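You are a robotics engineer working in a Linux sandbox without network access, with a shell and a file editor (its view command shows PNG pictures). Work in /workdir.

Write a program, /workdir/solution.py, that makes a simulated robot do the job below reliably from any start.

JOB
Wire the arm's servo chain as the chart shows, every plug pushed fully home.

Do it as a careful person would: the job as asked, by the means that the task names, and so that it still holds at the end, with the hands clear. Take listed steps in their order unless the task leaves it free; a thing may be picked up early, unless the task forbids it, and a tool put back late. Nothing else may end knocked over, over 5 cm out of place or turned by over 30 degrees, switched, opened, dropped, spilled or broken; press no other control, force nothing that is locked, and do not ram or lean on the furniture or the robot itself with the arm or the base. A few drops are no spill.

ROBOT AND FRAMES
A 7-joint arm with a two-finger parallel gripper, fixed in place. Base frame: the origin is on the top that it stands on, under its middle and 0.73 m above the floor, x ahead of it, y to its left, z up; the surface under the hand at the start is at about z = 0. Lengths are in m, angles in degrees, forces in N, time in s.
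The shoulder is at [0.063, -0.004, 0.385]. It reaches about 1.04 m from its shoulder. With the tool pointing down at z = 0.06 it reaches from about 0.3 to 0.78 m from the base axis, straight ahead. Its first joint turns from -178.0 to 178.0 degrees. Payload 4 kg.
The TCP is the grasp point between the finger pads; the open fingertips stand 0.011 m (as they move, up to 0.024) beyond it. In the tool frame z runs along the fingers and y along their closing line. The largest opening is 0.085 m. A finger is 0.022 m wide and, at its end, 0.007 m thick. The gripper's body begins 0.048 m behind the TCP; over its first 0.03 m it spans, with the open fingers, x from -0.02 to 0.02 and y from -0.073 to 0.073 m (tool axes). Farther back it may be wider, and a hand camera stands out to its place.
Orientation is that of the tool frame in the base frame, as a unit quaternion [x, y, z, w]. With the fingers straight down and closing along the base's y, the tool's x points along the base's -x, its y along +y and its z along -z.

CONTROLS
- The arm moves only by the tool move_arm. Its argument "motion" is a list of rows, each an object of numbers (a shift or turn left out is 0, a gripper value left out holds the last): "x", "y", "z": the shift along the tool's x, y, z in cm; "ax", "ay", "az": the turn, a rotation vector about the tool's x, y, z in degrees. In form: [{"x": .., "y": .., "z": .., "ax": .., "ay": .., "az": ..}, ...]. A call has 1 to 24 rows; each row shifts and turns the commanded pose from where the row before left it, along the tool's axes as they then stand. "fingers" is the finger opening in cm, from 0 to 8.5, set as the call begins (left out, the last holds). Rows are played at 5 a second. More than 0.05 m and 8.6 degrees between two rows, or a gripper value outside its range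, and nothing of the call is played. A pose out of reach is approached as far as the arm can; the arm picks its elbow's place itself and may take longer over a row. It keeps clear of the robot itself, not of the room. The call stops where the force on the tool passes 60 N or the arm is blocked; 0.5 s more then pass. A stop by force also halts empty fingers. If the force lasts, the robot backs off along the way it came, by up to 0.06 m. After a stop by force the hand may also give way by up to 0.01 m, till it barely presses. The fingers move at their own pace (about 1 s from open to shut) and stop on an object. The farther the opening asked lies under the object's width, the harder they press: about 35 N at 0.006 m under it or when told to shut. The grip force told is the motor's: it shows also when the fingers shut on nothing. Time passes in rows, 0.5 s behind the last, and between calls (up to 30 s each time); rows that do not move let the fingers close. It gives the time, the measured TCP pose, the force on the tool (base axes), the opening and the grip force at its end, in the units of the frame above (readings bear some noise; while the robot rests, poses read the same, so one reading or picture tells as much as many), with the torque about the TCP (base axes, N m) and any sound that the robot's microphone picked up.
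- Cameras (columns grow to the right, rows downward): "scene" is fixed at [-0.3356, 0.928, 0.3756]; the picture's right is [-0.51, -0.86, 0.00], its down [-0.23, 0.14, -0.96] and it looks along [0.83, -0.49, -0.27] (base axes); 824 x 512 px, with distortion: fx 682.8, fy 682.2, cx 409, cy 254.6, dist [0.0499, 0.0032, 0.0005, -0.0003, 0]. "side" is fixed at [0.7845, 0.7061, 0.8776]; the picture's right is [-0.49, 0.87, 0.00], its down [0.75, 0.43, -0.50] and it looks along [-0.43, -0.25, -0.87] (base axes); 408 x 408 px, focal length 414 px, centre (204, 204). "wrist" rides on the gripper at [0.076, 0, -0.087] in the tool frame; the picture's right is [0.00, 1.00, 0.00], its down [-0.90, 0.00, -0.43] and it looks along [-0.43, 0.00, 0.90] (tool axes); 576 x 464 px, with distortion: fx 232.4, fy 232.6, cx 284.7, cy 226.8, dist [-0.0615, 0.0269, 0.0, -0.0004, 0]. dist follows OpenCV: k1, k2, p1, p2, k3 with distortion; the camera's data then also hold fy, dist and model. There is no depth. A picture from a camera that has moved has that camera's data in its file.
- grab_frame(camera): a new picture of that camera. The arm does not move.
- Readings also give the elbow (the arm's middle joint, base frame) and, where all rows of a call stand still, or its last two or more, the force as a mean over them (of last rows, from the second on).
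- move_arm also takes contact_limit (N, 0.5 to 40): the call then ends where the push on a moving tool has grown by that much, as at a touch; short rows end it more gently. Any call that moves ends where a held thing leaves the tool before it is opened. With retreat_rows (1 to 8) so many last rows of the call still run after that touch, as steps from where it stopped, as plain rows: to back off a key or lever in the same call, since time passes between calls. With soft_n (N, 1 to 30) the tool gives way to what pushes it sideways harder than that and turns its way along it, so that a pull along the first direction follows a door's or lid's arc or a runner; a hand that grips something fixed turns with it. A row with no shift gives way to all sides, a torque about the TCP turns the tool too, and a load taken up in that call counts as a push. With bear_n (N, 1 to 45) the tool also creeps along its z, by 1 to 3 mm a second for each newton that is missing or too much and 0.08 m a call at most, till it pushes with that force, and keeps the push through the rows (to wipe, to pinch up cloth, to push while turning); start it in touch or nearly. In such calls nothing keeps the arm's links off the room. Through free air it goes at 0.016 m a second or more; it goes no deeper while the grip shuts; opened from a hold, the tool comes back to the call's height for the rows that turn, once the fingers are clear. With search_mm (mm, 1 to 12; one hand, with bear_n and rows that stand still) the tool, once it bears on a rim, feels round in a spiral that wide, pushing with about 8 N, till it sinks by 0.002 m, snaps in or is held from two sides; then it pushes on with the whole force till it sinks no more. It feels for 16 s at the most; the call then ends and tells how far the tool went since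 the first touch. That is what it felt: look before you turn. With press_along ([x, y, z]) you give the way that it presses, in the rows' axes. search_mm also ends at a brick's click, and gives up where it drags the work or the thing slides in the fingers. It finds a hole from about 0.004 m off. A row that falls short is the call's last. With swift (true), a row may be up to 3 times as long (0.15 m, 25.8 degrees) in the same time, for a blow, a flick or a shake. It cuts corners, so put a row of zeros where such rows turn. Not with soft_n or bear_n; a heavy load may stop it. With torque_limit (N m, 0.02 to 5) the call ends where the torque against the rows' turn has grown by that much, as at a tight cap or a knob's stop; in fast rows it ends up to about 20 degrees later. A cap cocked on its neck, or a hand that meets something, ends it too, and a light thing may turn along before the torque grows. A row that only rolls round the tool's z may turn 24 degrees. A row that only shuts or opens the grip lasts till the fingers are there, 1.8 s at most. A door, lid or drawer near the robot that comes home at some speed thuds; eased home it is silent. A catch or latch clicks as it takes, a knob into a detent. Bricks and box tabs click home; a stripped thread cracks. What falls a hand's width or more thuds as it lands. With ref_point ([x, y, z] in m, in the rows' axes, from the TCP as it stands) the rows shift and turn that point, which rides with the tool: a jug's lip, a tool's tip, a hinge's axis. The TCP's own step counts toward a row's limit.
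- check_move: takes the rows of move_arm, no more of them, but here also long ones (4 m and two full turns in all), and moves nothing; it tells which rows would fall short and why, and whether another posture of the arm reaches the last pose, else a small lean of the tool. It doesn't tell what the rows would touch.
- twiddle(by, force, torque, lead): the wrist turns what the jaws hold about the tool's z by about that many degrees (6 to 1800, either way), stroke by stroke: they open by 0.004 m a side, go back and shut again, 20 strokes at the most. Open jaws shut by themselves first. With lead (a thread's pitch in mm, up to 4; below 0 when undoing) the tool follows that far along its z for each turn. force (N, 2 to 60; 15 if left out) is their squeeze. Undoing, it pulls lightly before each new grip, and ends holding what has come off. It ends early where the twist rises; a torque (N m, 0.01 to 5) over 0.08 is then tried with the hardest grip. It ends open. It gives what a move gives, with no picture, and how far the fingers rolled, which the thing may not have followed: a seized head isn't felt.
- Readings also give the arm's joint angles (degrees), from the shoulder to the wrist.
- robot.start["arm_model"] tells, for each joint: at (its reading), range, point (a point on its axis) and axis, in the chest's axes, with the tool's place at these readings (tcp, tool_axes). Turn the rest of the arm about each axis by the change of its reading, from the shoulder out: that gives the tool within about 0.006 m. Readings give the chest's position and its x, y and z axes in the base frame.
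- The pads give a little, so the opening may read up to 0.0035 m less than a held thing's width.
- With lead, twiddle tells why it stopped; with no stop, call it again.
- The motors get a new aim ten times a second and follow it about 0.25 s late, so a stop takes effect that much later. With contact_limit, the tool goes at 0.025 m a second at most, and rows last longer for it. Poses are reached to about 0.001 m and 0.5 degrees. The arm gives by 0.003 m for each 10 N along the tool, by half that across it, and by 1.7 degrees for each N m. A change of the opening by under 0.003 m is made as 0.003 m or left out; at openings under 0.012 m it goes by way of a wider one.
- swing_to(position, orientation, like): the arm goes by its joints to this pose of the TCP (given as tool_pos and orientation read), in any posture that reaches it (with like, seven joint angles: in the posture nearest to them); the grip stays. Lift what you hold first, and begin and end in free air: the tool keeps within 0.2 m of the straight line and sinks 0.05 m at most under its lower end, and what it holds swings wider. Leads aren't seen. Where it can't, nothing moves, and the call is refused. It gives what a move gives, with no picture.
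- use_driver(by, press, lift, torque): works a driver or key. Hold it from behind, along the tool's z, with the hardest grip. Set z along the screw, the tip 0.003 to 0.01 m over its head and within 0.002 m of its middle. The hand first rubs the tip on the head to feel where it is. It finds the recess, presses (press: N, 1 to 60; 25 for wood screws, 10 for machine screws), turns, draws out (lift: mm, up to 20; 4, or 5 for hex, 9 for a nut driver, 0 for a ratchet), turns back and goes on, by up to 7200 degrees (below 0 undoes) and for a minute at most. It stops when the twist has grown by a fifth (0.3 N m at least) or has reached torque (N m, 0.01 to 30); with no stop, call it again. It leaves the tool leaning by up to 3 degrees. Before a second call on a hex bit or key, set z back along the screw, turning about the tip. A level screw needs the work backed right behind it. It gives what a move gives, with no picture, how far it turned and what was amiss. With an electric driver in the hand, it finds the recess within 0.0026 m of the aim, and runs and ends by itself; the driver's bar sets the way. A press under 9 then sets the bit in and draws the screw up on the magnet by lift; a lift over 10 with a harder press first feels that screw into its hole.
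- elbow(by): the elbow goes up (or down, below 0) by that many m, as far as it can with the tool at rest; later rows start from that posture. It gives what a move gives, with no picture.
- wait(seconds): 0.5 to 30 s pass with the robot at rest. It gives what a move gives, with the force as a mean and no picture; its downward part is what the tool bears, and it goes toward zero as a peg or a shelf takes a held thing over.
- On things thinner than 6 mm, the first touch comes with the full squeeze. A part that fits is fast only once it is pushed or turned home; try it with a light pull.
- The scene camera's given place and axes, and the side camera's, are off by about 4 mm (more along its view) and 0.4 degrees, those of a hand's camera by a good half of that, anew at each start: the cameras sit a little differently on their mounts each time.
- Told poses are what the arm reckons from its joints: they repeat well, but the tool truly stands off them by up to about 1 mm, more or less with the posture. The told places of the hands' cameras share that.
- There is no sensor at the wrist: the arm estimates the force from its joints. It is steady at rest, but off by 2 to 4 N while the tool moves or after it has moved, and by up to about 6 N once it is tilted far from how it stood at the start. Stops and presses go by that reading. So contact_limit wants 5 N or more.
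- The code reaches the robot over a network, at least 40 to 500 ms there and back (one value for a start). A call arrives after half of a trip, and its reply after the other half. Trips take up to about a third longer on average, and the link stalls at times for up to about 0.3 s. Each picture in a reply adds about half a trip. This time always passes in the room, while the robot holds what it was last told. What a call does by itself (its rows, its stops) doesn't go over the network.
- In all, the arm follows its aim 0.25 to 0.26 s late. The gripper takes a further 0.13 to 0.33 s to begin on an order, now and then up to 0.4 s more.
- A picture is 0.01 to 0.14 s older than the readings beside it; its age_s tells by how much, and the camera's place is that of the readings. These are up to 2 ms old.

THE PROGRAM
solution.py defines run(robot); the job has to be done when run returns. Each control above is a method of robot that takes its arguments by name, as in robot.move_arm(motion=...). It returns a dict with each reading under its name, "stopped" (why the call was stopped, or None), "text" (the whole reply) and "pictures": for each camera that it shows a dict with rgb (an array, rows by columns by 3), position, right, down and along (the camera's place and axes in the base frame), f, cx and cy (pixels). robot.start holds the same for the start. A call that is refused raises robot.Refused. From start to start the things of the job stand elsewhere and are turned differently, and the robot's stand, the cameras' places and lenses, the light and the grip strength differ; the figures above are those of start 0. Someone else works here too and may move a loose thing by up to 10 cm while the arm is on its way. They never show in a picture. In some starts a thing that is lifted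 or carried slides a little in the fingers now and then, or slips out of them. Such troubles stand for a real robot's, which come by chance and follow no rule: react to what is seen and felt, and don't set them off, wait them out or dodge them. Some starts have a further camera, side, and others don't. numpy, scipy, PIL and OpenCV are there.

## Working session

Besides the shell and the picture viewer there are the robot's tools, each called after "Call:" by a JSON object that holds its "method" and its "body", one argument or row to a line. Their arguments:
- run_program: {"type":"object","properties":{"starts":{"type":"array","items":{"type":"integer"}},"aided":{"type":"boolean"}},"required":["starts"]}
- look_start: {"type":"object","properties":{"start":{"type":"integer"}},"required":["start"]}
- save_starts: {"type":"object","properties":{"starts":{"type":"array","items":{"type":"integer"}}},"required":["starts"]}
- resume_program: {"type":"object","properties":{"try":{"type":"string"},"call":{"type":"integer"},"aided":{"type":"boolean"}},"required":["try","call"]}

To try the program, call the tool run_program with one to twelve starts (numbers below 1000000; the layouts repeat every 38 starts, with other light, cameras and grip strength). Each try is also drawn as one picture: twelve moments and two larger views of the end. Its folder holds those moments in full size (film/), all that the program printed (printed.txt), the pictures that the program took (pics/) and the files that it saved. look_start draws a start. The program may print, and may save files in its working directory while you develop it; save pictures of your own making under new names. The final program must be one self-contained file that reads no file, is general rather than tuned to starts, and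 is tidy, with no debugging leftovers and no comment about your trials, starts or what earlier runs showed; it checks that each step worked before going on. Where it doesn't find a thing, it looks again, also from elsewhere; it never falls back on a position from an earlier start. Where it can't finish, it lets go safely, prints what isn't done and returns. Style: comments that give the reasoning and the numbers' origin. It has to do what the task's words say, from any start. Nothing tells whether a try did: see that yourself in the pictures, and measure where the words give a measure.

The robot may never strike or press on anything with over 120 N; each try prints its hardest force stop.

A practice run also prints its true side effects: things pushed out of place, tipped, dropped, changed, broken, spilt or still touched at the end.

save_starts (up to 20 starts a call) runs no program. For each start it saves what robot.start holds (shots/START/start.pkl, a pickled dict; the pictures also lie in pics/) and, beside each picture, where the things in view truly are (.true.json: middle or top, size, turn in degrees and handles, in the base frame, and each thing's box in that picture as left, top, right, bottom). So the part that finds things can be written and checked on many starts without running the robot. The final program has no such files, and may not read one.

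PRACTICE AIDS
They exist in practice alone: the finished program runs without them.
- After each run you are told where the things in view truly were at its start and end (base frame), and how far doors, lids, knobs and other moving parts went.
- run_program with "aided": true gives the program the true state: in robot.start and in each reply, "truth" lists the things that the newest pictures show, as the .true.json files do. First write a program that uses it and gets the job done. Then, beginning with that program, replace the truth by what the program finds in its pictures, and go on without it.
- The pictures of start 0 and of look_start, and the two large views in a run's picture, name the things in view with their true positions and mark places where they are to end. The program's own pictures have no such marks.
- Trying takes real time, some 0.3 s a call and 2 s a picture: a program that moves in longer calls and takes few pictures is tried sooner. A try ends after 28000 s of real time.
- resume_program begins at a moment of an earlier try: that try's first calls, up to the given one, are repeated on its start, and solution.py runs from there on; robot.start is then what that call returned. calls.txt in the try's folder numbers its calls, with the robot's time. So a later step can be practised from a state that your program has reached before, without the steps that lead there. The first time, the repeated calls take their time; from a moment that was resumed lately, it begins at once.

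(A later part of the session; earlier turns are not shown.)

View /workdir/m.png

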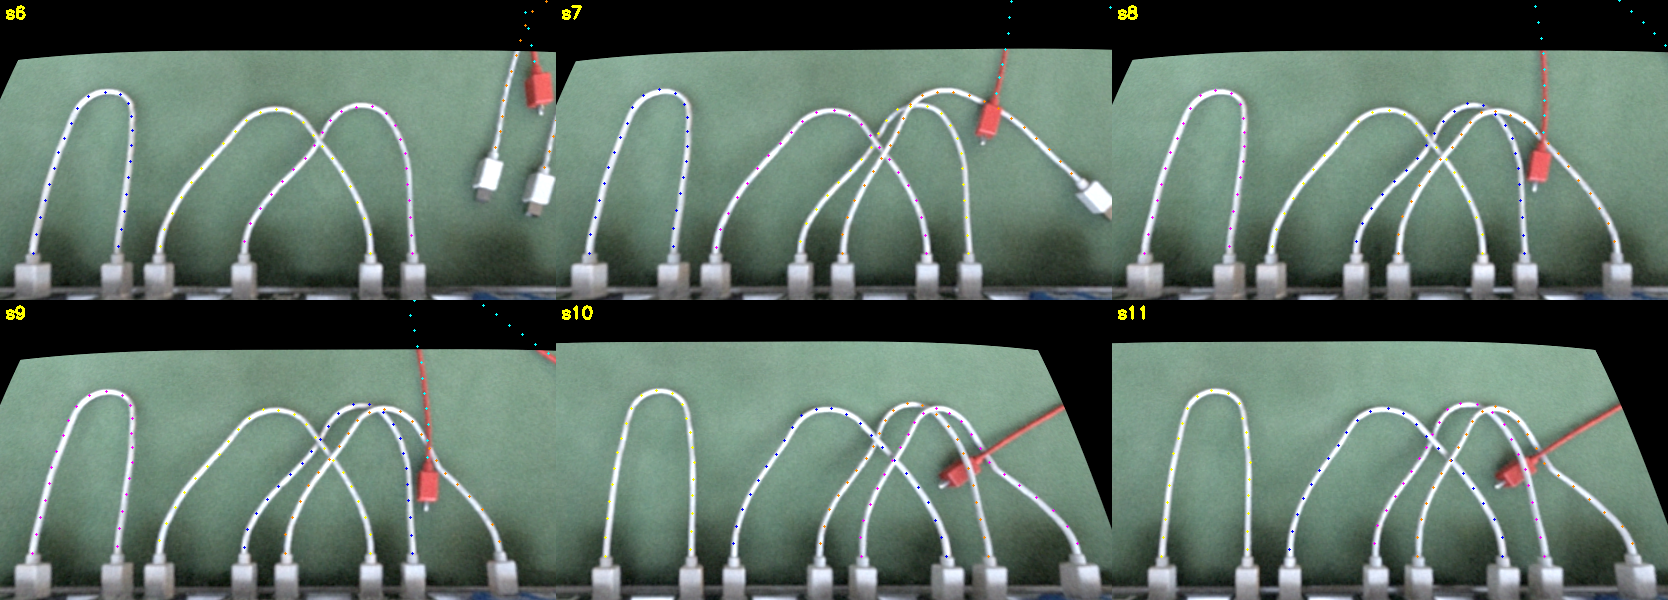

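```bash
cd /workdir; wc -l src/*.py; cat src/a_head.py src/b_view.py
```

```text
   96 src/a_head.py
   60 src/b_view.py
  208 src/c_rail.py
  308 src/d_plugs.py
  157 src/e_arm.py
  266 src/f_plan.py
  517 src/g_job.py
 1612 total
"""Wire the servo chain: the red lead from the battery's DC to the controller's DC, then
white leads from BUS to 1 IN, 1 OUT to 2 IN, 2 OUT to 3 IN and 3 OUT to 4 IN.

The program finds the rail of modules, measures its sockets and reads the servos'
numbers. Before every plug it looks over the bench again, finds the plugs and follows
their cables in 3D, so that it knows which two belong together and what lies in the
fingers' way. It takes a plug from above, pushes it in level till it snaps, and checks.

Units are m, N and rad. After the rail is found, all places are in the rail's frame:
its origin is on the bench under the battery's socket, x points out of the modules'
faces, y along the rail towards the servos, z up.
"""
import collections
import functools
import itertools
from dataclasses import dataclass, replace

import cv2
import numpy as np
from scipy import ndimage, optimize, special
from scipy.spatial import distance
from scipy.spatial.transform import Rotation

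# The rail, as measured in rectified pictures of the hand camera.
MODULE_Y = np.array([0.0, 0.105, 0.213, 0.315, 0.417, 0.519])  # battery, controller, servos
MODULE_WIDTH = np.array([0.060, 0.075, 0.064, 0.064, 0.064, 0.064])
MODULE_DEPTH = 0.042
MODULE_TOP = 0.073
RAIL_FRONT = 0.014  # of its foot plate
RAIL_HALF = 0.32  # half of its length
SOCKET_Z = 0.042
SOCKET_Y = np.concatenate([[0.0], (MODULE_Y[1:, None] + [-0.017, 0.017]).ravel()])
DC_SOCKETS = (0, 1)
BUS_SOCKET = 2

# A plug, along its axis from the middle of its body towards the cable.
BODY_HALF = np.array([0.013, 0.008, 0.0075])
NOSE = {"white": 0.013, "red": 0.010}
SLEEVE_END = 0.021
CABLE_RADIUS = 0.002
CABLE_LENGTH = 0.335

UP = np.array([0.0, 0.0, 1.0])


class Trouble(Exception):
    """A step failed in a way that the program cannot mend."""


def heading(angle):
    """Level unit vectors for angles about z."""
    return np.stack([np.cos(angle), np.sin(angle), np.zeros_like(angle)], axis=-1)


def wrap(angle):
    return (angle + np.pi) % (2 * np.pi) - np.pi


def ramp(value, low, high):
    """0 at low, 1 at high, straight in between."""
    return np.clip((value - low) / (high - low), 0.0, 1.0)


def grid(*axes):
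    """All combinations of the values along these axes, one to a row."""
    return np.stack(np.meshgrid(*axes, indexing="ij"), axis=-1).reshape(-1, len(axes))


def spread(reach, step):
    """Evenly spaced values from -reach to reach."""
    count = int(round(reach / step))
    return step * np.arange(-count, count + 1)


def placed(poses, points):
    """Points of a model, shape (m, 3), put at level poses (x, y, angle), shape (..., 3)."""
    poses = np.asarray(poses, float)[..., None, :]
    cos, sin = np.cos(poses[..., 2]), np.sin(poses[..., 2])
    x = poses[..., 0] + cos * points[:, 0] - sin * points[:, 1]
    y = poses[..., 1] + sin * points[:, 0] + cos * points[:, 1]
    return np.stack([x, y, np.broadcast_to(points[:, 2], x.shape)], axis=-1)


def seen_from(poses, points):
    """The inverse of placed: points in the frames of level poses."""
    poses = np.asarray(poses, float)[..., None, :]
    cos, sin = np.cos(poses[..., 2]), np.sin(poses[..., 2])
    dx, dy = points[:, 0] - poses[..., 0], points[:, 1] - poses[..., 1]
    x, y = cos * dx + sin * dy, cos * dy - sin * dx
    return np.stack([x, y, np.broadcast_to(points[:, 2], x.shape)], axis=-1)


def turn_z(angle):
    return Rotation.from_rotvec(angle * UP).as_matrix()


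# ---------------------------------------------------------------------------- pictures

# Half of the outline of the gripper in the hand camera, fingers wide open, with a margin
# for the camera's mount: (column - cx) / f and (row - cy) / f, from the middle outwards.
HAND_OUTLINE = np.array([(0.0, 0.66), (0.29, 0.64), (0.44, 0.70), (0.47, 0.58), (0.32, 0.30),
                         (0.32, 0.11), (0.45, 0.11), (0.68, 0.33), (1.08, 0.43), (1.50, 0.80),
                         (1.50, 1.50), (0.0, 1.50)])


class View:
    """A picture with its camera, in the frame whose base pose is `frame` (x, y, angle).

    `mount` corrects the told camera: a shift and a rotation vector in its own axes.
    """

    def __init__(self, picture, frame=(0.0, 0.0, 0.0), mount=np.zeros(6), on_hand=True):
        self.rgb = np.asarray(picture["rgb"], np.float32)
        told = Rotation.from_matrix([picture["right"], picture["down"], picture["along"]])
        position = np.asarray(picture["position"], float) + told.as_matrix().T @ mount[:3]
        self.position = seen_from(frame, position[None])[0]
        self.axes = (Rotation.from_rotvec(mount[3:]) * told).as_matrix() @ turn_z(frame[2])
        self.focal = np.array([picture["f"], picture.get("fy", picture["f"])])
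        self.centre = np.array([picture["cx"], picture["cy"]])
        self.dist = np.asarray(picture.get("dist", np.zeros(5)), float)
        self.clear = np.ones(self.rgb.shape[:2], np.float32)
        if on_hand:
            for side in (-1, 1):
                outline = HAND_OUTLINE * (side, 1) * self.focal + self.centre
                cv2.fillPoly(self.clear, [outline.round().astype(np.int32)], 0.0)

    def project(self, points):
        """Pixels (column, row) of points; those behind the camera land far outside."""
        local = (np.asarray(points) - self.position) @ self.axes.T
        depth = np.maximum(local[..., 2], 1e-4)
        x, y = np.clip(local[..., 0] / depth, -3, 3), np.clip(local[..., 1] / depth, -3, 3)
        k1, k2, p1, p2, k3 = self.dist
        r2 = x * x + y * y
        radial = 1 + r2 * (k1 + r2 * (k2 + r2 * k3))
        column = x * radial + 2 * p1 * x * y + p2 * (r2 + 2 * x * x)
        row = y * radial + p1 * (r2 + 2 * y * y) + 2 * p2 * x * y
        pixels = np.stack([column, row], axis=-1) * self.focal + self.centre
        return np.where(local[..., 2:] > 1e-3, pixels, -1e4)

    def sample(self, image, points):
        """The values of an image of this view at points, 0 outside the picture."""
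        pixels = self.project(points).astype(np.float32)
        flat = pixels.reshape(-1, 2)
        count = len(flat)
        width = 1024  # remap takes no map with a side over 32767
        flat = np.pad(flat, ((0, -count % width), (0, 0))).reshape(-1, width, 2)
        values = cv2.remap(image, flat, None, cv2.INTER_LINEAR)
        return values.reshape(-1, *image.shape[2:])[:count].reshape(pixels.shape[:-1] + image.shape[2:])


def plane(origin, across, down, columns, rows):
    """Points of a flat patch: origin + columns[i] * across + rows[j] * down, at [j, i]."""
    return (np.asarray(origin, float) + columns[None, :, None] * np.asarray(across, float)
            + rows[:, None, None] * np.asarray(down, float))
```

```bash
cd /workdir; cat src/c_rail.py src/d_plugs.py
```

```text
# ---------------------------------------------------------------------------- the rail

def hue_layers(view):
    """How yellow, blue, colourless and green each pixel is, and whether it is in view.

    Shares of the pixel's brightness are used, so that shade and sun count alike. The
    palest things are taken as white, against the camera's colour cast.
    """
    rgb = cv2.GaussianBlur(view.rgb, (0, 0), 1.0)
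    paleness = rgb.min(axis=-1)
    white = np.median(rgb[paleness >= np.percentile(paleness, 97)], axis=0) + 1
    red, green, blue = np.moveaxis(rgb * white.mean() / white, -1, 0)
    total = red + green + blue + 30
    yellow = ramp((np.minimum(red, green) - blue) / total, 0.10, 0.20)
    bluish = ramp((blue - red) / total, 0.08, 0.18) * ramp((blue - green) / total, 0.02, 0.07)
    bench = ramp((green - red) / total, 0.015, 0.05) * ramp((green - blue) / total, -0.01, 0.02)
    grey = (1 - bench) * (1 - yellow) * (1 - bluish)
    layers = np.dstack([yellow, bluish, grey, bench]) * view.clear[..., None]
    return layers.astype(np.float32)


def rail_score(views, layers, poses):
    """How well the rail at each pose explains the pictures.

    The chart shows the same row of colours, but only the real row has the bench in front.
    """
    def top(module):
        return grid(spread(0.016, 0.016) - MODULE_DEPTH / 2,
                    MODULE_Y[module] + spread(0.4, 0.2) * MODULE_WIDTH[module], [MODULE_TOP])

    parts = [top(0), top(1), np.vstack([top(m)[::2] for m in range(2, 6)]),
             grid([0.05, 0.10], np.linspace(0.0, 0.5, 8), [0.0])]
    total = np.zeros(len(poses))
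    for view, layer in zip(views, layers):
        shares = []
        for index, part in enumerate(parts):
            points = placed(poses, part)
            found = view.sample(np.ascontiguousarray(layer[..., index]), points).sum(axis=1)
            visible = view.sample(view.clear, points).sum(axis=1)
            # Servos and bench that are out of the picture count half.
            benefit = 0.5 * (len(part) - visible) if index >= 2 else 0.0
            shares.append((found + benefit) / len(part))
        total += np.prod(shares, axis=0)
    return total


def find_rail(views):
    """The rail's rough base pose (x, y, angle) from its colours, or None."""
    layers = [hue_layers(view) for view in views]
    axis = spread(1.0, 0.008)  # all that the arm could reach
    floor = plane((0, 0, MODULE_TOP), (1, 0, 0), (0, 1, 0), axis, axis)
    yellow = sum(view.sample(layer, floor)[..., 0] for view, layer in zip(views, layers))
    yellow = ndimage.uniform_filter(yellow, 4)
    seeds = floor[yellow > 0.6][:, :2]
    if not len(seeds):
        return None
    seeds = seeds[np.argsort(-yellow[yellow > 0.6])[:600]]
    angles = np.radians(np.arange(0, 360, 4.0))
    poses = np.column_stack([np.repeat(seeds, len(angles), axis=0), np.tile(angles, len(seeds))])
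    poses[:, :2] += MODULE_DEPTH / 2 * heading(poses[:, 2])[:, :2]
    # The blue top beside the yellow one weeds out most poses cheaply.
    middle = placed(poses, np.array([[-MODULE_DEPTH / 2, MODULE_Y[1], MODULE_TOP]]))[:, 0]
    poses = poses[sum(view.sample(layer, middle)[:, 1] for view, layer in zip(views, layers)) > 0.5]
    if not len(poses):
        return None
    best = poses[np.argmax(rail_score(views, layers, poses))]
    poses = best + grid(spread(0.015, 0.003), spread(0.015, 0.003), np.radians(spread(5, 0.5)))
    score = rail_score(views, layers, poses)
    if score.max() < 0.25:
        return None
    return poses[score > 0.95 * score.max()].mean(axis=0)


FACE_PIXEL = 0.0005


def socket_template(round_hole):
    """A socket's pale 21 x 16 mm plate with its dark hole, and 2 mm of the face round it."""
    y, z = np.abs(np.meshgrid(spread(0.0125, FACE_PIXEL), spread(0.010, FACE_PIXEL)))
    plate = ramp(np.maximum(y - 0.0105, z - 0.008), 0.0005, -0.0005)
    hole = np.hypot(y, z) - 0.0032 if round_hole else np.maximum(y - 0.0065, z - 0.0045)
    return cv2.GaussianBlur((plate * ramp(hole, -0.0005, 0.0005)).astype(np.float32), (0, 0), 1.2)


class FaceMap:
    """How much each place of the modules' face plane looks like a socket in one view."""

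    def __init__(self, view, y_range=(-0.06, 0.60), z_reach=0.04):
        self.view = view
        self.y = np.arange(*y_range, FACE_PIXEL)
        self.z = SOCKET_Z + spread(z_reach, FACE_PIXEL)
        points = plane((0, 0, 0), (0, 1, 0), UP, self.y, self.z)
        # The plates are pale in all three colours, the yellow, blue and black faces are not.
        pale = view.sample(view.rgb, points).min(axis=-1)
        hidden = view.sample(view.clear, points) < 0.99
        self.match = []
        for round_hole in (False, True):
            template = socket_template(round_hole)
            margins = [(side // 2, side // 2) for side in template.shape]
            match = np.pad(cv2.matchTemplate(pale, template, cv2.TM_CCOEFF_NORMED), margins)
            match[ndimage.maximum_filter(hidden, template.shape)] = 0.0
            self.match.append(match)

    def likeness(self, socket, points):
        """The match where the rays to these supposed places of a socket cut the plane."""
        eye = self.view.position
        cut = eye + (points - eye) * (eye[0] / (eye[0] - points[..., :1]))
        index = [(cut[..., 2] - self.z[0]) / FACE_PIXEL, (cut[..., 1] - self.y[0]) / FACE_PIXEL]
        return ndimage.map_coordinates(self.match[socket in DC_SOCKETS], index, order=1)

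    def peak(self, socket, near, reach):
        """The best match within reach of a supposed place, or None if it is a poor one."""
        match = self.match[socket in DC_SOCKETS]
        eye = self.view.position
        cut = eye + (near - eye) * (eye[0] / (eye[0] - near[0]))
        inside = np.outer(np.abs(self.z - cut[2]) <= reach, np.abs(self.y - cut[1]) <= reach)
        row, column = np.unravel_index(np.argmax(match * inside), match.shape)
        if not inside[row, column] or match[row, column] < 0.6:
            return None
        around = match[row - 1:row + 2, column - 1:column + 2]
        if around.max() > match[row, column] or around.min() <= 0:
            return None

        def vertex(before, middle, after):
            return 0.5 * (before - after) / min(before - 2 * middle + after, -1e-6) * FACE_PIXEL

        return np.array([0.0, self.y[column] + vertex(*around[1]), self.z[row] + vertex(*around[:, 1])])


def socket_point(socket):
    return np.array([0.0, SOCKET_Y[socket], SOCKET_Z])


def measure_rail(pictures, rough):
    """The rail's exact base pose and the hand camera's mount error, or None.

    The pictures are taken with the hand turned both ways, so an error of the mount
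    shifts the sockets differently in each and can be told from a shift of the rail.
    """
    sockets = np.array([socket_point(k) for k in range(len(SOCKET_Y))])
    frame = np.asarray(rough, float)
    for reach in (0.024, 0.004):
        faces = [FaceMap(View(picture, frame)) for picture in pictures]
        # Shifts of both ends of the rail out of the plane, and of the whole along it.
        ends = grid(*[spread(reach, reach / 12)] * 3)
        poses = np.column_stack([ends[:, 0], ends[:, 2], (ends[:, 0] - ends[:, 1]) / SOCKET_Y[-1]])
        supposed = placed(poses, sockets)
        score = sum(np.maximum(face.likeness(k, supposed[:, k]), 0) ** 2
                    for face in faces for k in range(len(sockets)))
        best = poses[np.argmax(score)]
        frame = np.append(placed(frame, best[None] * (1, 1, 0))[0, :2], frame[2] + best[2])
    sightings = []
    for picture in pictures:
        face = FaceMap(View(picture, frame))
        peaks = {k: face.peak(k, point, 0.005) for k, point in enumerate(sockets)}
        found = [k for k, peak in peaks.items() if peak is not None]
        if found:
            pixels = face.view.project(np.array([peaks[k] for k in found]))
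            sightings.append((dict(picture, rgb=np.zeros((1, 1, 3))), found, pixels))
    seen = {k for _, found, _ in sightings for k in found}
    # A row shifted by one socket or one servo would leave those at its ends unseen.
    if len(sightings) < 3 or len(seen) < len(sockets) - 2 or not seen & set(DC_SOCKETS):
        return None
    usual_error = np.repeat([0.002, 0.004], 3)  # of the mount, in m and rad, from the robot's data

    def misfit(unknown):
        errors = [View(picture, unknown[:3], unknown[3:], on_hand=False).project(sockets[found]) - pixels
                  for picture, found, pixels in sightings]
        return np.concatenate([2 * np.vstack(errors).ravel(), unknown[3:] / usual_error])

    fit = optimize.least_squares(misfit, np.append(frame, np.zeros(6)), loss="soft_l1", x_scale=0.001)
    return fit.x[:3], fit.x[3:]


# The numbers on the servos' tops as pen strokes, in mm to the right and down from the middle.
DIGIT_STROKES = {
    1: [[(-7, -7), (0, -11), (0, 11)], [(-7, 11), (7, 11)]],
    2: [[(-7, -7), (-4, -11), (3, -11), (6, -7), (5, -2), (-5, 7), (-7, 11), (7, 11)]],
    3: [[(-7, -7), (-4, -11), (3, -11), (6, -7), (4, -2), (-2, 0), (5, 2), (7, 6), (4, 11),
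         (-4, 11), (-7, 7)]],
    4: [[(4, 12), (4, -11), (2, -11), (-8, 5), (9, 5)]],
}


def read_servo_numbers(views):
    """The servos' numbers in the order in which they stand, or None if unreadable."""
    templates = []
    for strokes in DIGIT_STROKES.values():
        image = np.zeros((33, 25), np.uint8)
        cv2.polylines(image, [np.array(s, np.int32) + (12, 16) for s in strokes], False, 255, 3)
        templates.append(cv2.GaussianBlur(image.astype(np.float32), (0, 0), 1.2))
    likeness = np.zeros((4, 4))
    for servo, middle in enumerate(MODULE_Y[2:]):
        # The number stands on the top's left half, beside the horn.
        points = plane((-MODULE_DEPTH / 2, middle - 0.017, MODULE_TOP), (0, 1, 0), (1, 0, 0),
                       spread(0.016, 0.001), spread(0.020, 0.001))
        for view in views:
            if view.sample(view.clear, points).min() > 0.99:
                patch = view.sample(view.rgb, points).mean(axis=-1)
                match = [cv2.matchTemplate(patch, t, cv2.TM_CCOEFF_NORMED).max() for t in templates]
                likeness[servo] = np.maximum(likeness[servo], match)
    servos, digits = optimize.linear_sum_assignment(-likeness)
    # Three clear numbers settle the fourth.
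    if np.sort(likeness[servos, digits])[1] < 0.6:
        return None
    return [int(digit) + 1 for digit in digits]




# ---------------------------------------------------------------------------- the plugs

def lead_evidence(view):
    """For each colour of lead, two layers: how much a pixel looks like it, and counts."""
    red, green, blue = np.moveaxis(np.log(cv2.GaussianBlur(view.rgb, (0, 0), 0.6) + 10), -1, 0)
    side = 2 * int(0.025 * view.focal[0] / view.position[2]) + 1
    square = np.ones((side, side), np.uint8)

    def above_ground(image):
        """What stands out from its surroundings and is under 50 mm wide."""
        return image - cv2.morphologyEx(cv2.GaussianBlur(image, (0, 0), 2.0), cv2.MORPH_OPEN, square)

    # Differences of logarithms depend neither on the light nor on a colour cast.
    # The red lead is 0.8 to 1.1 redder than the bench, a white one 0.3, a brown floor 0.45.
    redder = red - green - np.percentile(red - green, 15)
    is_red = ramp(redder, 0.45, 0.8) * ramp(above_ground(redder), 0.1, 0.25)
    near_red = cv2.dilate(is_red, np.ones((5, 5), np.uint8))
    # Paler and less green than the bench: 0.3 on a plug's top, 0.17 on its shaded side.
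    is_white = ramp(above_ground((red + blue) / 2 - 0.8 * green), 0.07, 0.2) * (1 - near_red)
    # Where a lead of the other colour shows, it may hide this one.
    return {"white": np.dstack([is_white, view.clear * (1 - near_red)]),
            "red": np.dstack([is_red, view.clear * (1 - is_white)])}


class Evidence:
    """What several views of the same still scene say about leads of one colour."""

    def __init__(self, views, colour):
        self.views, self.colour = views, colour
        self.layers = [lead_evidence(view)[colour] for view in views]

    def at(self, points):
        """Likeness and weight at points, a row for each view; the pale rail tells nothing."""
        values = []
        for view, layers in zip(self.views, self.layers):
            found = view.sample(layers, points)
            if self.colour == "white":
                eye = view.position
                foot = eye + (points - eye) * (eye[2] / (eye[2] - points[..., 2:]))
                found[..., 1] *= (foot[..., 0] > RAIL_FRONT) | (np.abs(foot[..., 1] - 0.26) > RAIL_HALF)
            values.append(found)
        return np.moveaxis(np.array(values), -1, 0)


@dataclass(eq=False)
class Plug:
    colour: str
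    pose: np.ndarray  # of the body's middle, as a tool's pose; its x points to the cable
    fit: float = 1.0
    socket: int = None

    @property
    def axes(self):
        return tool_axes(self.pose) @ FINGERS_DOWN

    def point(self, along):
        return self.pose[:3] + np.multiply.outer(along, self.axes[:, 0])


def outside_box(eyes, rays, middle, axes, half):
    """How far each ray passes outside a box (below 0: through it), by separating axes."""
    rays, offsets = rays @ axes, (eyes - middle) @ axes
    gaps = []
    for i, j in ((0, 1), (1, 2), (2, 0)):
        a, b = rays[:, i], rays[:, j]
        gap = np.abs(offsets[:, i] * b - offsets[:, j] * a) - half[i] * np.abs(b) - half[j] * np.abs(a)
        gaps.append(gap / (np.hypot(a, b) + 1e-9))
    return np.max(gaps, axis=0)


GLARE = 0.0004  # by so much a bright thing looks wider on each side


class Outline:
    """The rays of all views round one place, to compare a plug's outline with."""

    def __init__(self, evidence, middle, pixel):
        self.colour = evidence.colour
        square = grid(spread(0.032, pixel), spread(0.032, pixel), [0.0])
        points = middle + square[np.linalg.norm(square, axis=1) < 0.032]
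        likeness, weight = evidence.at(points)
        view, point = np.nonzero(weight > 0.5)
        self.likeness = likeness[view, point]
        self.eyes = np.array([v.position for v in evidence.views])[view]
        self.rays = points[point] - self.eyes
        self.rays /= np.linalg.norm(self.rays, axis=1, keepdims=True)
        self.area = pixel ** 2

    def gaps(self, pose, rays=slice(None)):
        """How far the rays pass outside the body with its sleeve, and outside the nose."""
        plug = Plug(self.colour, pose)
        axes = plug.axes
        body, sleeve, nose = (outside_box(self.eyes[rays], self.rays[rays], plug.point(along), axes, half)
                              for along, half in ((0.0, BODY_HALF), (0.017, (0.004, 0.0035, 0.0035)),
                                                  (-0.0195, (0.0065, 0.006, 0.004))))
        return np.minimum(body, sleeve), nose

    def near(self, pose, reach=0.004):
        """The rays within reach of the outline. The metal nose is now bright, now dark."""
        gap, nose = self.gaps(pose)
        return gap, (gap < reach) & ((nose > 0.001) | (gap < 0) | (self.colour == "red"))

    def contrast(self, pose):
        """How much more the inside of the outline looks like a lead than its surroundings."""
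        gap, near = self.near(pose)
        inside, around = self.likeness[near & (gap < -0.001)], self.likeness[near & (gap > 0.0015)]
        if min(len(inside), len(around)) * self.area < 1.5e-4:  # half of what one view gives
            return 0.0
        return inside.mean() - 0.7 * around.mean()

    def fitted(self, pose, flat=False):
        """The pose near this one whose outline runs along the most edges.

        Where another white thing touches the plug in a view, there is no edge, and that
        stretch pulls neither way. With `flat` the plug is taken to lie on the bench.
        """
        free = [0, 1, 3] if flat else list(range(6))
        unit = np.repeat([0.001, 0.07], 3)[free]
        lying = np.array([0, 0, BODY_HALF[2], 0, 0, 0])

        def posed(scaled):
            whole = lying.copy()
            whole[free] = scaled * unit
            return whole

        scaled = pose[free] / unit
        for blur in (0.0018, 0.001):
            rays = np.nonzero(self.near(posed(scaled), 3.5 * blur)[1])[0]
            likeness = self.likeness[rays]

            def misfit(scaled, rays=rays, likeness=likeness, blur=blur):
                gap = (self.gaps(posed(scaled), rays)[0] - GLARE) / blur
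                edges = (likeness - 0.5) @ (-gap * np.exp(-gap ** 2 / 2))
                holes = (1 - likeness) @ special.expit(-3 * gap - 3)
                unusual = (posed(scaled) - lying)[[2, 4, 5]] / (0.01, 0.12, 0.08)
                return (holes - edges) * self.area / 0.001 ** 2 + unusual @ unusual

            scaled = optimize.minimize(misfit, scaled, method="L-BFGS-B",
                                       options={"maxiter": 12, "eps": 0.01, "ftol": 1e-4}).x
        pose = posed(scaled)
        return np.concatenate([pose[:3], wrap(pose[3:])])

    def plug_near(self, pose):
        """The plug near this pose. Nearly all lie flat, and so they are fitted best."""
        flat = self.fitted(pose, flat=True)
        if self.contrast(flat) < 0.92:
            free = self.fitted(pose)
            again = self.fitted(free, flat=True)
            flat = max(flat, again, key=self.contrast)
            if self.contrast(free) > self.contrast(flat) + 0.05:
                return Plug(self.colour, free, self.contrast(free))
        return Plug(self.colour, flat, self.contrast(flat))


def find_plugs(evidence, x_range=(0.015, 0.42), y_range=(-0.13, 0.72)):
    """The loose plugs of the evidence's colour, the clearest first."""
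    cell = 0.002
    heights = np.array([0.0075, 0.016, 0.025, 0.034, 0.043])
    xs, ys = np.arange(*x_range, cell), np.arange(*y_range, cell)
    points = grid(xs, ys, heights).reshape(len(xs), len(ys), len(heights), 3)
    likeness, weight = evidence.at(points)
    # Only a plug's body is solid over 10 mm in all views that see the place.
    solid = (1 - (1 - likeness) * weight).min(axis=0) * (weight.sum(axis=0) > 0.9)
    solid = ndimage.uniform_filter(solid, (5, 5, 1))
    # More views, a wider blob and a lower place make the likelier middle.
    rank = (solid + 0.3 * ndimage.uniform_filter(solid, (5, 5, 1)) - 2 * heights
            + 0.1 * np.minimum(weight.sum(axis=0), 2))
    peaks = (solid > 0.75) & (rank == ndimage.maximum_filter(rank, (7, 7, 3)))
    plugs = []
    for seed in points[peaks][np.argsort(-rank[peaks])][:40]:
        if any(np.linalg.norm((seed - plug.pose[:3])[:2]) < 0.012 for plug in plugs):
            continue
        outline = Outline(evidence, seed, 0.0015)
        best = max((np.array([*seed, yaw, 0, 0]) for yaw in np.radians(np.arange(0, 180, 15))),
                   key=outline.contrast)
        if outline.contrast(best) < 0.3:
            continue
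        ways = [outline.plug_near(best + (0, 0, 0, turn, 0, 0)) for turn in (0, np.pi)]
        if max(plug.fit for plug in ways) < 0.55:
            continue
        # The end that a cable leaves from is the tail.
        costs = [Trace(evidence, plug, 0.06, beam=100).cost[-1].min() for plug in ways]
        plug = ways[np.argmin(np.array(costs) - 20 * np.array([plug.fit for plug in ways]))]
        if min(costs) < 12 and plug.fit > 0.55:
            plugs.append(plug)
    kept = []
    for plug in sorted(plugs, key=lambda plug: -plug.fit):
        if all(np.linalg.norm(plug.pose[:3] - other.pose[:3]) > 0.014 for other in kept):
            kept.append(plug)
    return kept


# ---------------------------------------------------------------------------- the cables

TRACE_STEP = 0.005
UNPAIRED = 25.0  # the cost of a plug left without a mate; a cable costs 7 to 25


class Trace:
    """The likeliest ways that a cable takes from a plug, by a beam search in 3D."""

    # Turns to the side and up in one step; the tightest is a bend of 10 mm radius.
    TURNS = np.radians(grid([-28, -16, -7, 0, 7, 16, 28], [-16, -6, 0, 6, 16]))

    def __init__(self, evidence, plug, length, beam=500):
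        state = np.array([[*plug.point(SLEEVE_END), plug.pose[3], -plug.pose[4]]])
        self.states, self.cost, self.parent = [state], [np.zeros(1)], [np.zeros(1, int)]
        bending = 0.25 * (self.TURNS ** 2).sum(axis=1) / np.radians(16) ** 2
        for _ in range(round(length / TRACE_STEP)):
            angles = (state[:, None, 3:] + self.TURNS).reshape(-1, 2)
            parent = np.repeat(np.arange(len(state)), len(self.TURNS))
            points = state[parent, :3] + TRACE_STEP * self.direction(angles)
            likeness, weight = evidence.at(points)
            # A place that no view sees costs as much as a faint stretch of cable.
            unlike = ((-np.log(0.04 + 0.96 * likeness) * weight).sum(axis=0) + 0.15) / (weight.sum(axis=0) + 0.15)
            # A cable sags, but sinks below the bench only past its edge, 0.24 m out or more.
            sunk = np.maximum(CABLE_RADIUS - points[:, 2], 0) * np.where(points[:, 0] < 0.24, 400, 10)
            cost = self.cost[-1][parent] + np.tile(bending, len(state)) + unlike + sunk + np.abs(points[:, 2])
            state = np.column_stack([points, angles])
            # Keep the best of each kind, or near copies of one way crowd out the others.
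            order = np.argsort(cost)[:12 * beam]
            kinds = np.round(state[order] / (0.0025, 0.0025, 0.004, 0.25, 0.35)) @ 1000.0 ** np.arange(-2, 3)
            keep = order[np.sort(np.unique(kinds, return_index=True)[1])[:beam]]
            state = state[keep]
            self.states.append(state)
            self.cost.append(cost[keep])
            self.parent.append(parent[keep])

    @staticmethod
    def direction(angles):
        return heading(angles[:, 0]) * np.cos(angles[:, 1:]) + UP * np.sin(angles[:, 1:])

    def path(self, step, index):
        """The points from the plug to one state of one step."""
        points = []
        for k in range(step, -1, -1):
            points.append(self.states[k][index, :3])
            index = self.parent[k][index]
        return np.array(points[::-1])

    def joined(self, other):
        """The cost and the points of the best cable that goes on to the other trace's plug.

        All cables are equally long. That tells them apart where they run side by side.
        """
        best = np.inf, None
        whole = round(CABLE_LENGTH / TRACE_STEP)
        for steps in range(whole - 4, whole + 5):
            mine, theirs = steps // 2, steps - steps // 2
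            ends = [np.column_stack([s[:, :3] / 0.002, sign * self.direction(s[:, 3:]) / 0.3])
                    for s, sign in ((self.states[mine], 1), (other.states[theirs], -1))]
            cost = (distance.cdist(*ends, "sqeuclidean") + self.cost[mine][:, None] + other.cost[theirs]
                    + 0.5 * (steps - whole) ** 2)
            i, j = np.unravel_index(np.argmin(cost), cost.shape)
            if cost[i, j] < best[0]:
                best = cost[i, j], np.vstack([self.path(mine, i), other.path(theirs, j)[-2::-1]])
        return best


@dataclass(eq=False)
class Lead:
    plugs: tuple
    cable: np.ndarray  # from the first plug's sleeve to the second's
    cost: float

    def cable_from(self, plug):
        return self.cable if plug is self.plugs[0] else self.cable[::-1]

    def mate(self, plug):
        return self.plugs[plug is self.plugs[0]]

    @property
    def sockets(self):
        return {plug.socket for plug in self.plugs} - {None}

    def lies_like(self, other):
        gaps = distance.cdist(*([plug.pose[:3] for plug in lead.plugs] for lead in (self, other)))
        return gaps.min(axis=1).max() < 0.006


def pair_up(evidence, plugs, known):
    """The leads that explain the plugs best, taken all together.

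    Where two readings are about as good, a lead that was known to lie so keeps its ends.
    """
    traces = [Trace(evidence, plug, CABLE_LENGTH / 2 + 2 * TRACE_STEP) for plug in plugs]
    leads, costs = {}, {}
    for i, j in itertools.combinations(range(len(plugs)), 2):
        cost, cable = traces[i].joined(traces[j])
        lead = leads[i, j] = Lead((plugs[i], plugs[j]), cable, cost)
        costs[i, j] = cost - 10 * any(lead.lies_like(other) for other in known)

    @functools.cache
    def best(rest):
        if not rest:
            return 0.0, []
        first, others = rest[0], rest[1:]
        cost, pairs = best(others)
        # What is in a socket is a plug for certain, and has a mate somewhere.
        choices = [(cost + UNPAIRED * (1 if plugs[first].socket is None else 2), pairs)]
        for other in others:
            cost, pairs = best(tuple(k for k in others if k != other))
            choices.append((cost + costs[first, other], pairs + [(first, other)]))
        return min(choices)

    return [leads[pair] for pair in best(tuple(range(len(plugs))))[1]]
```

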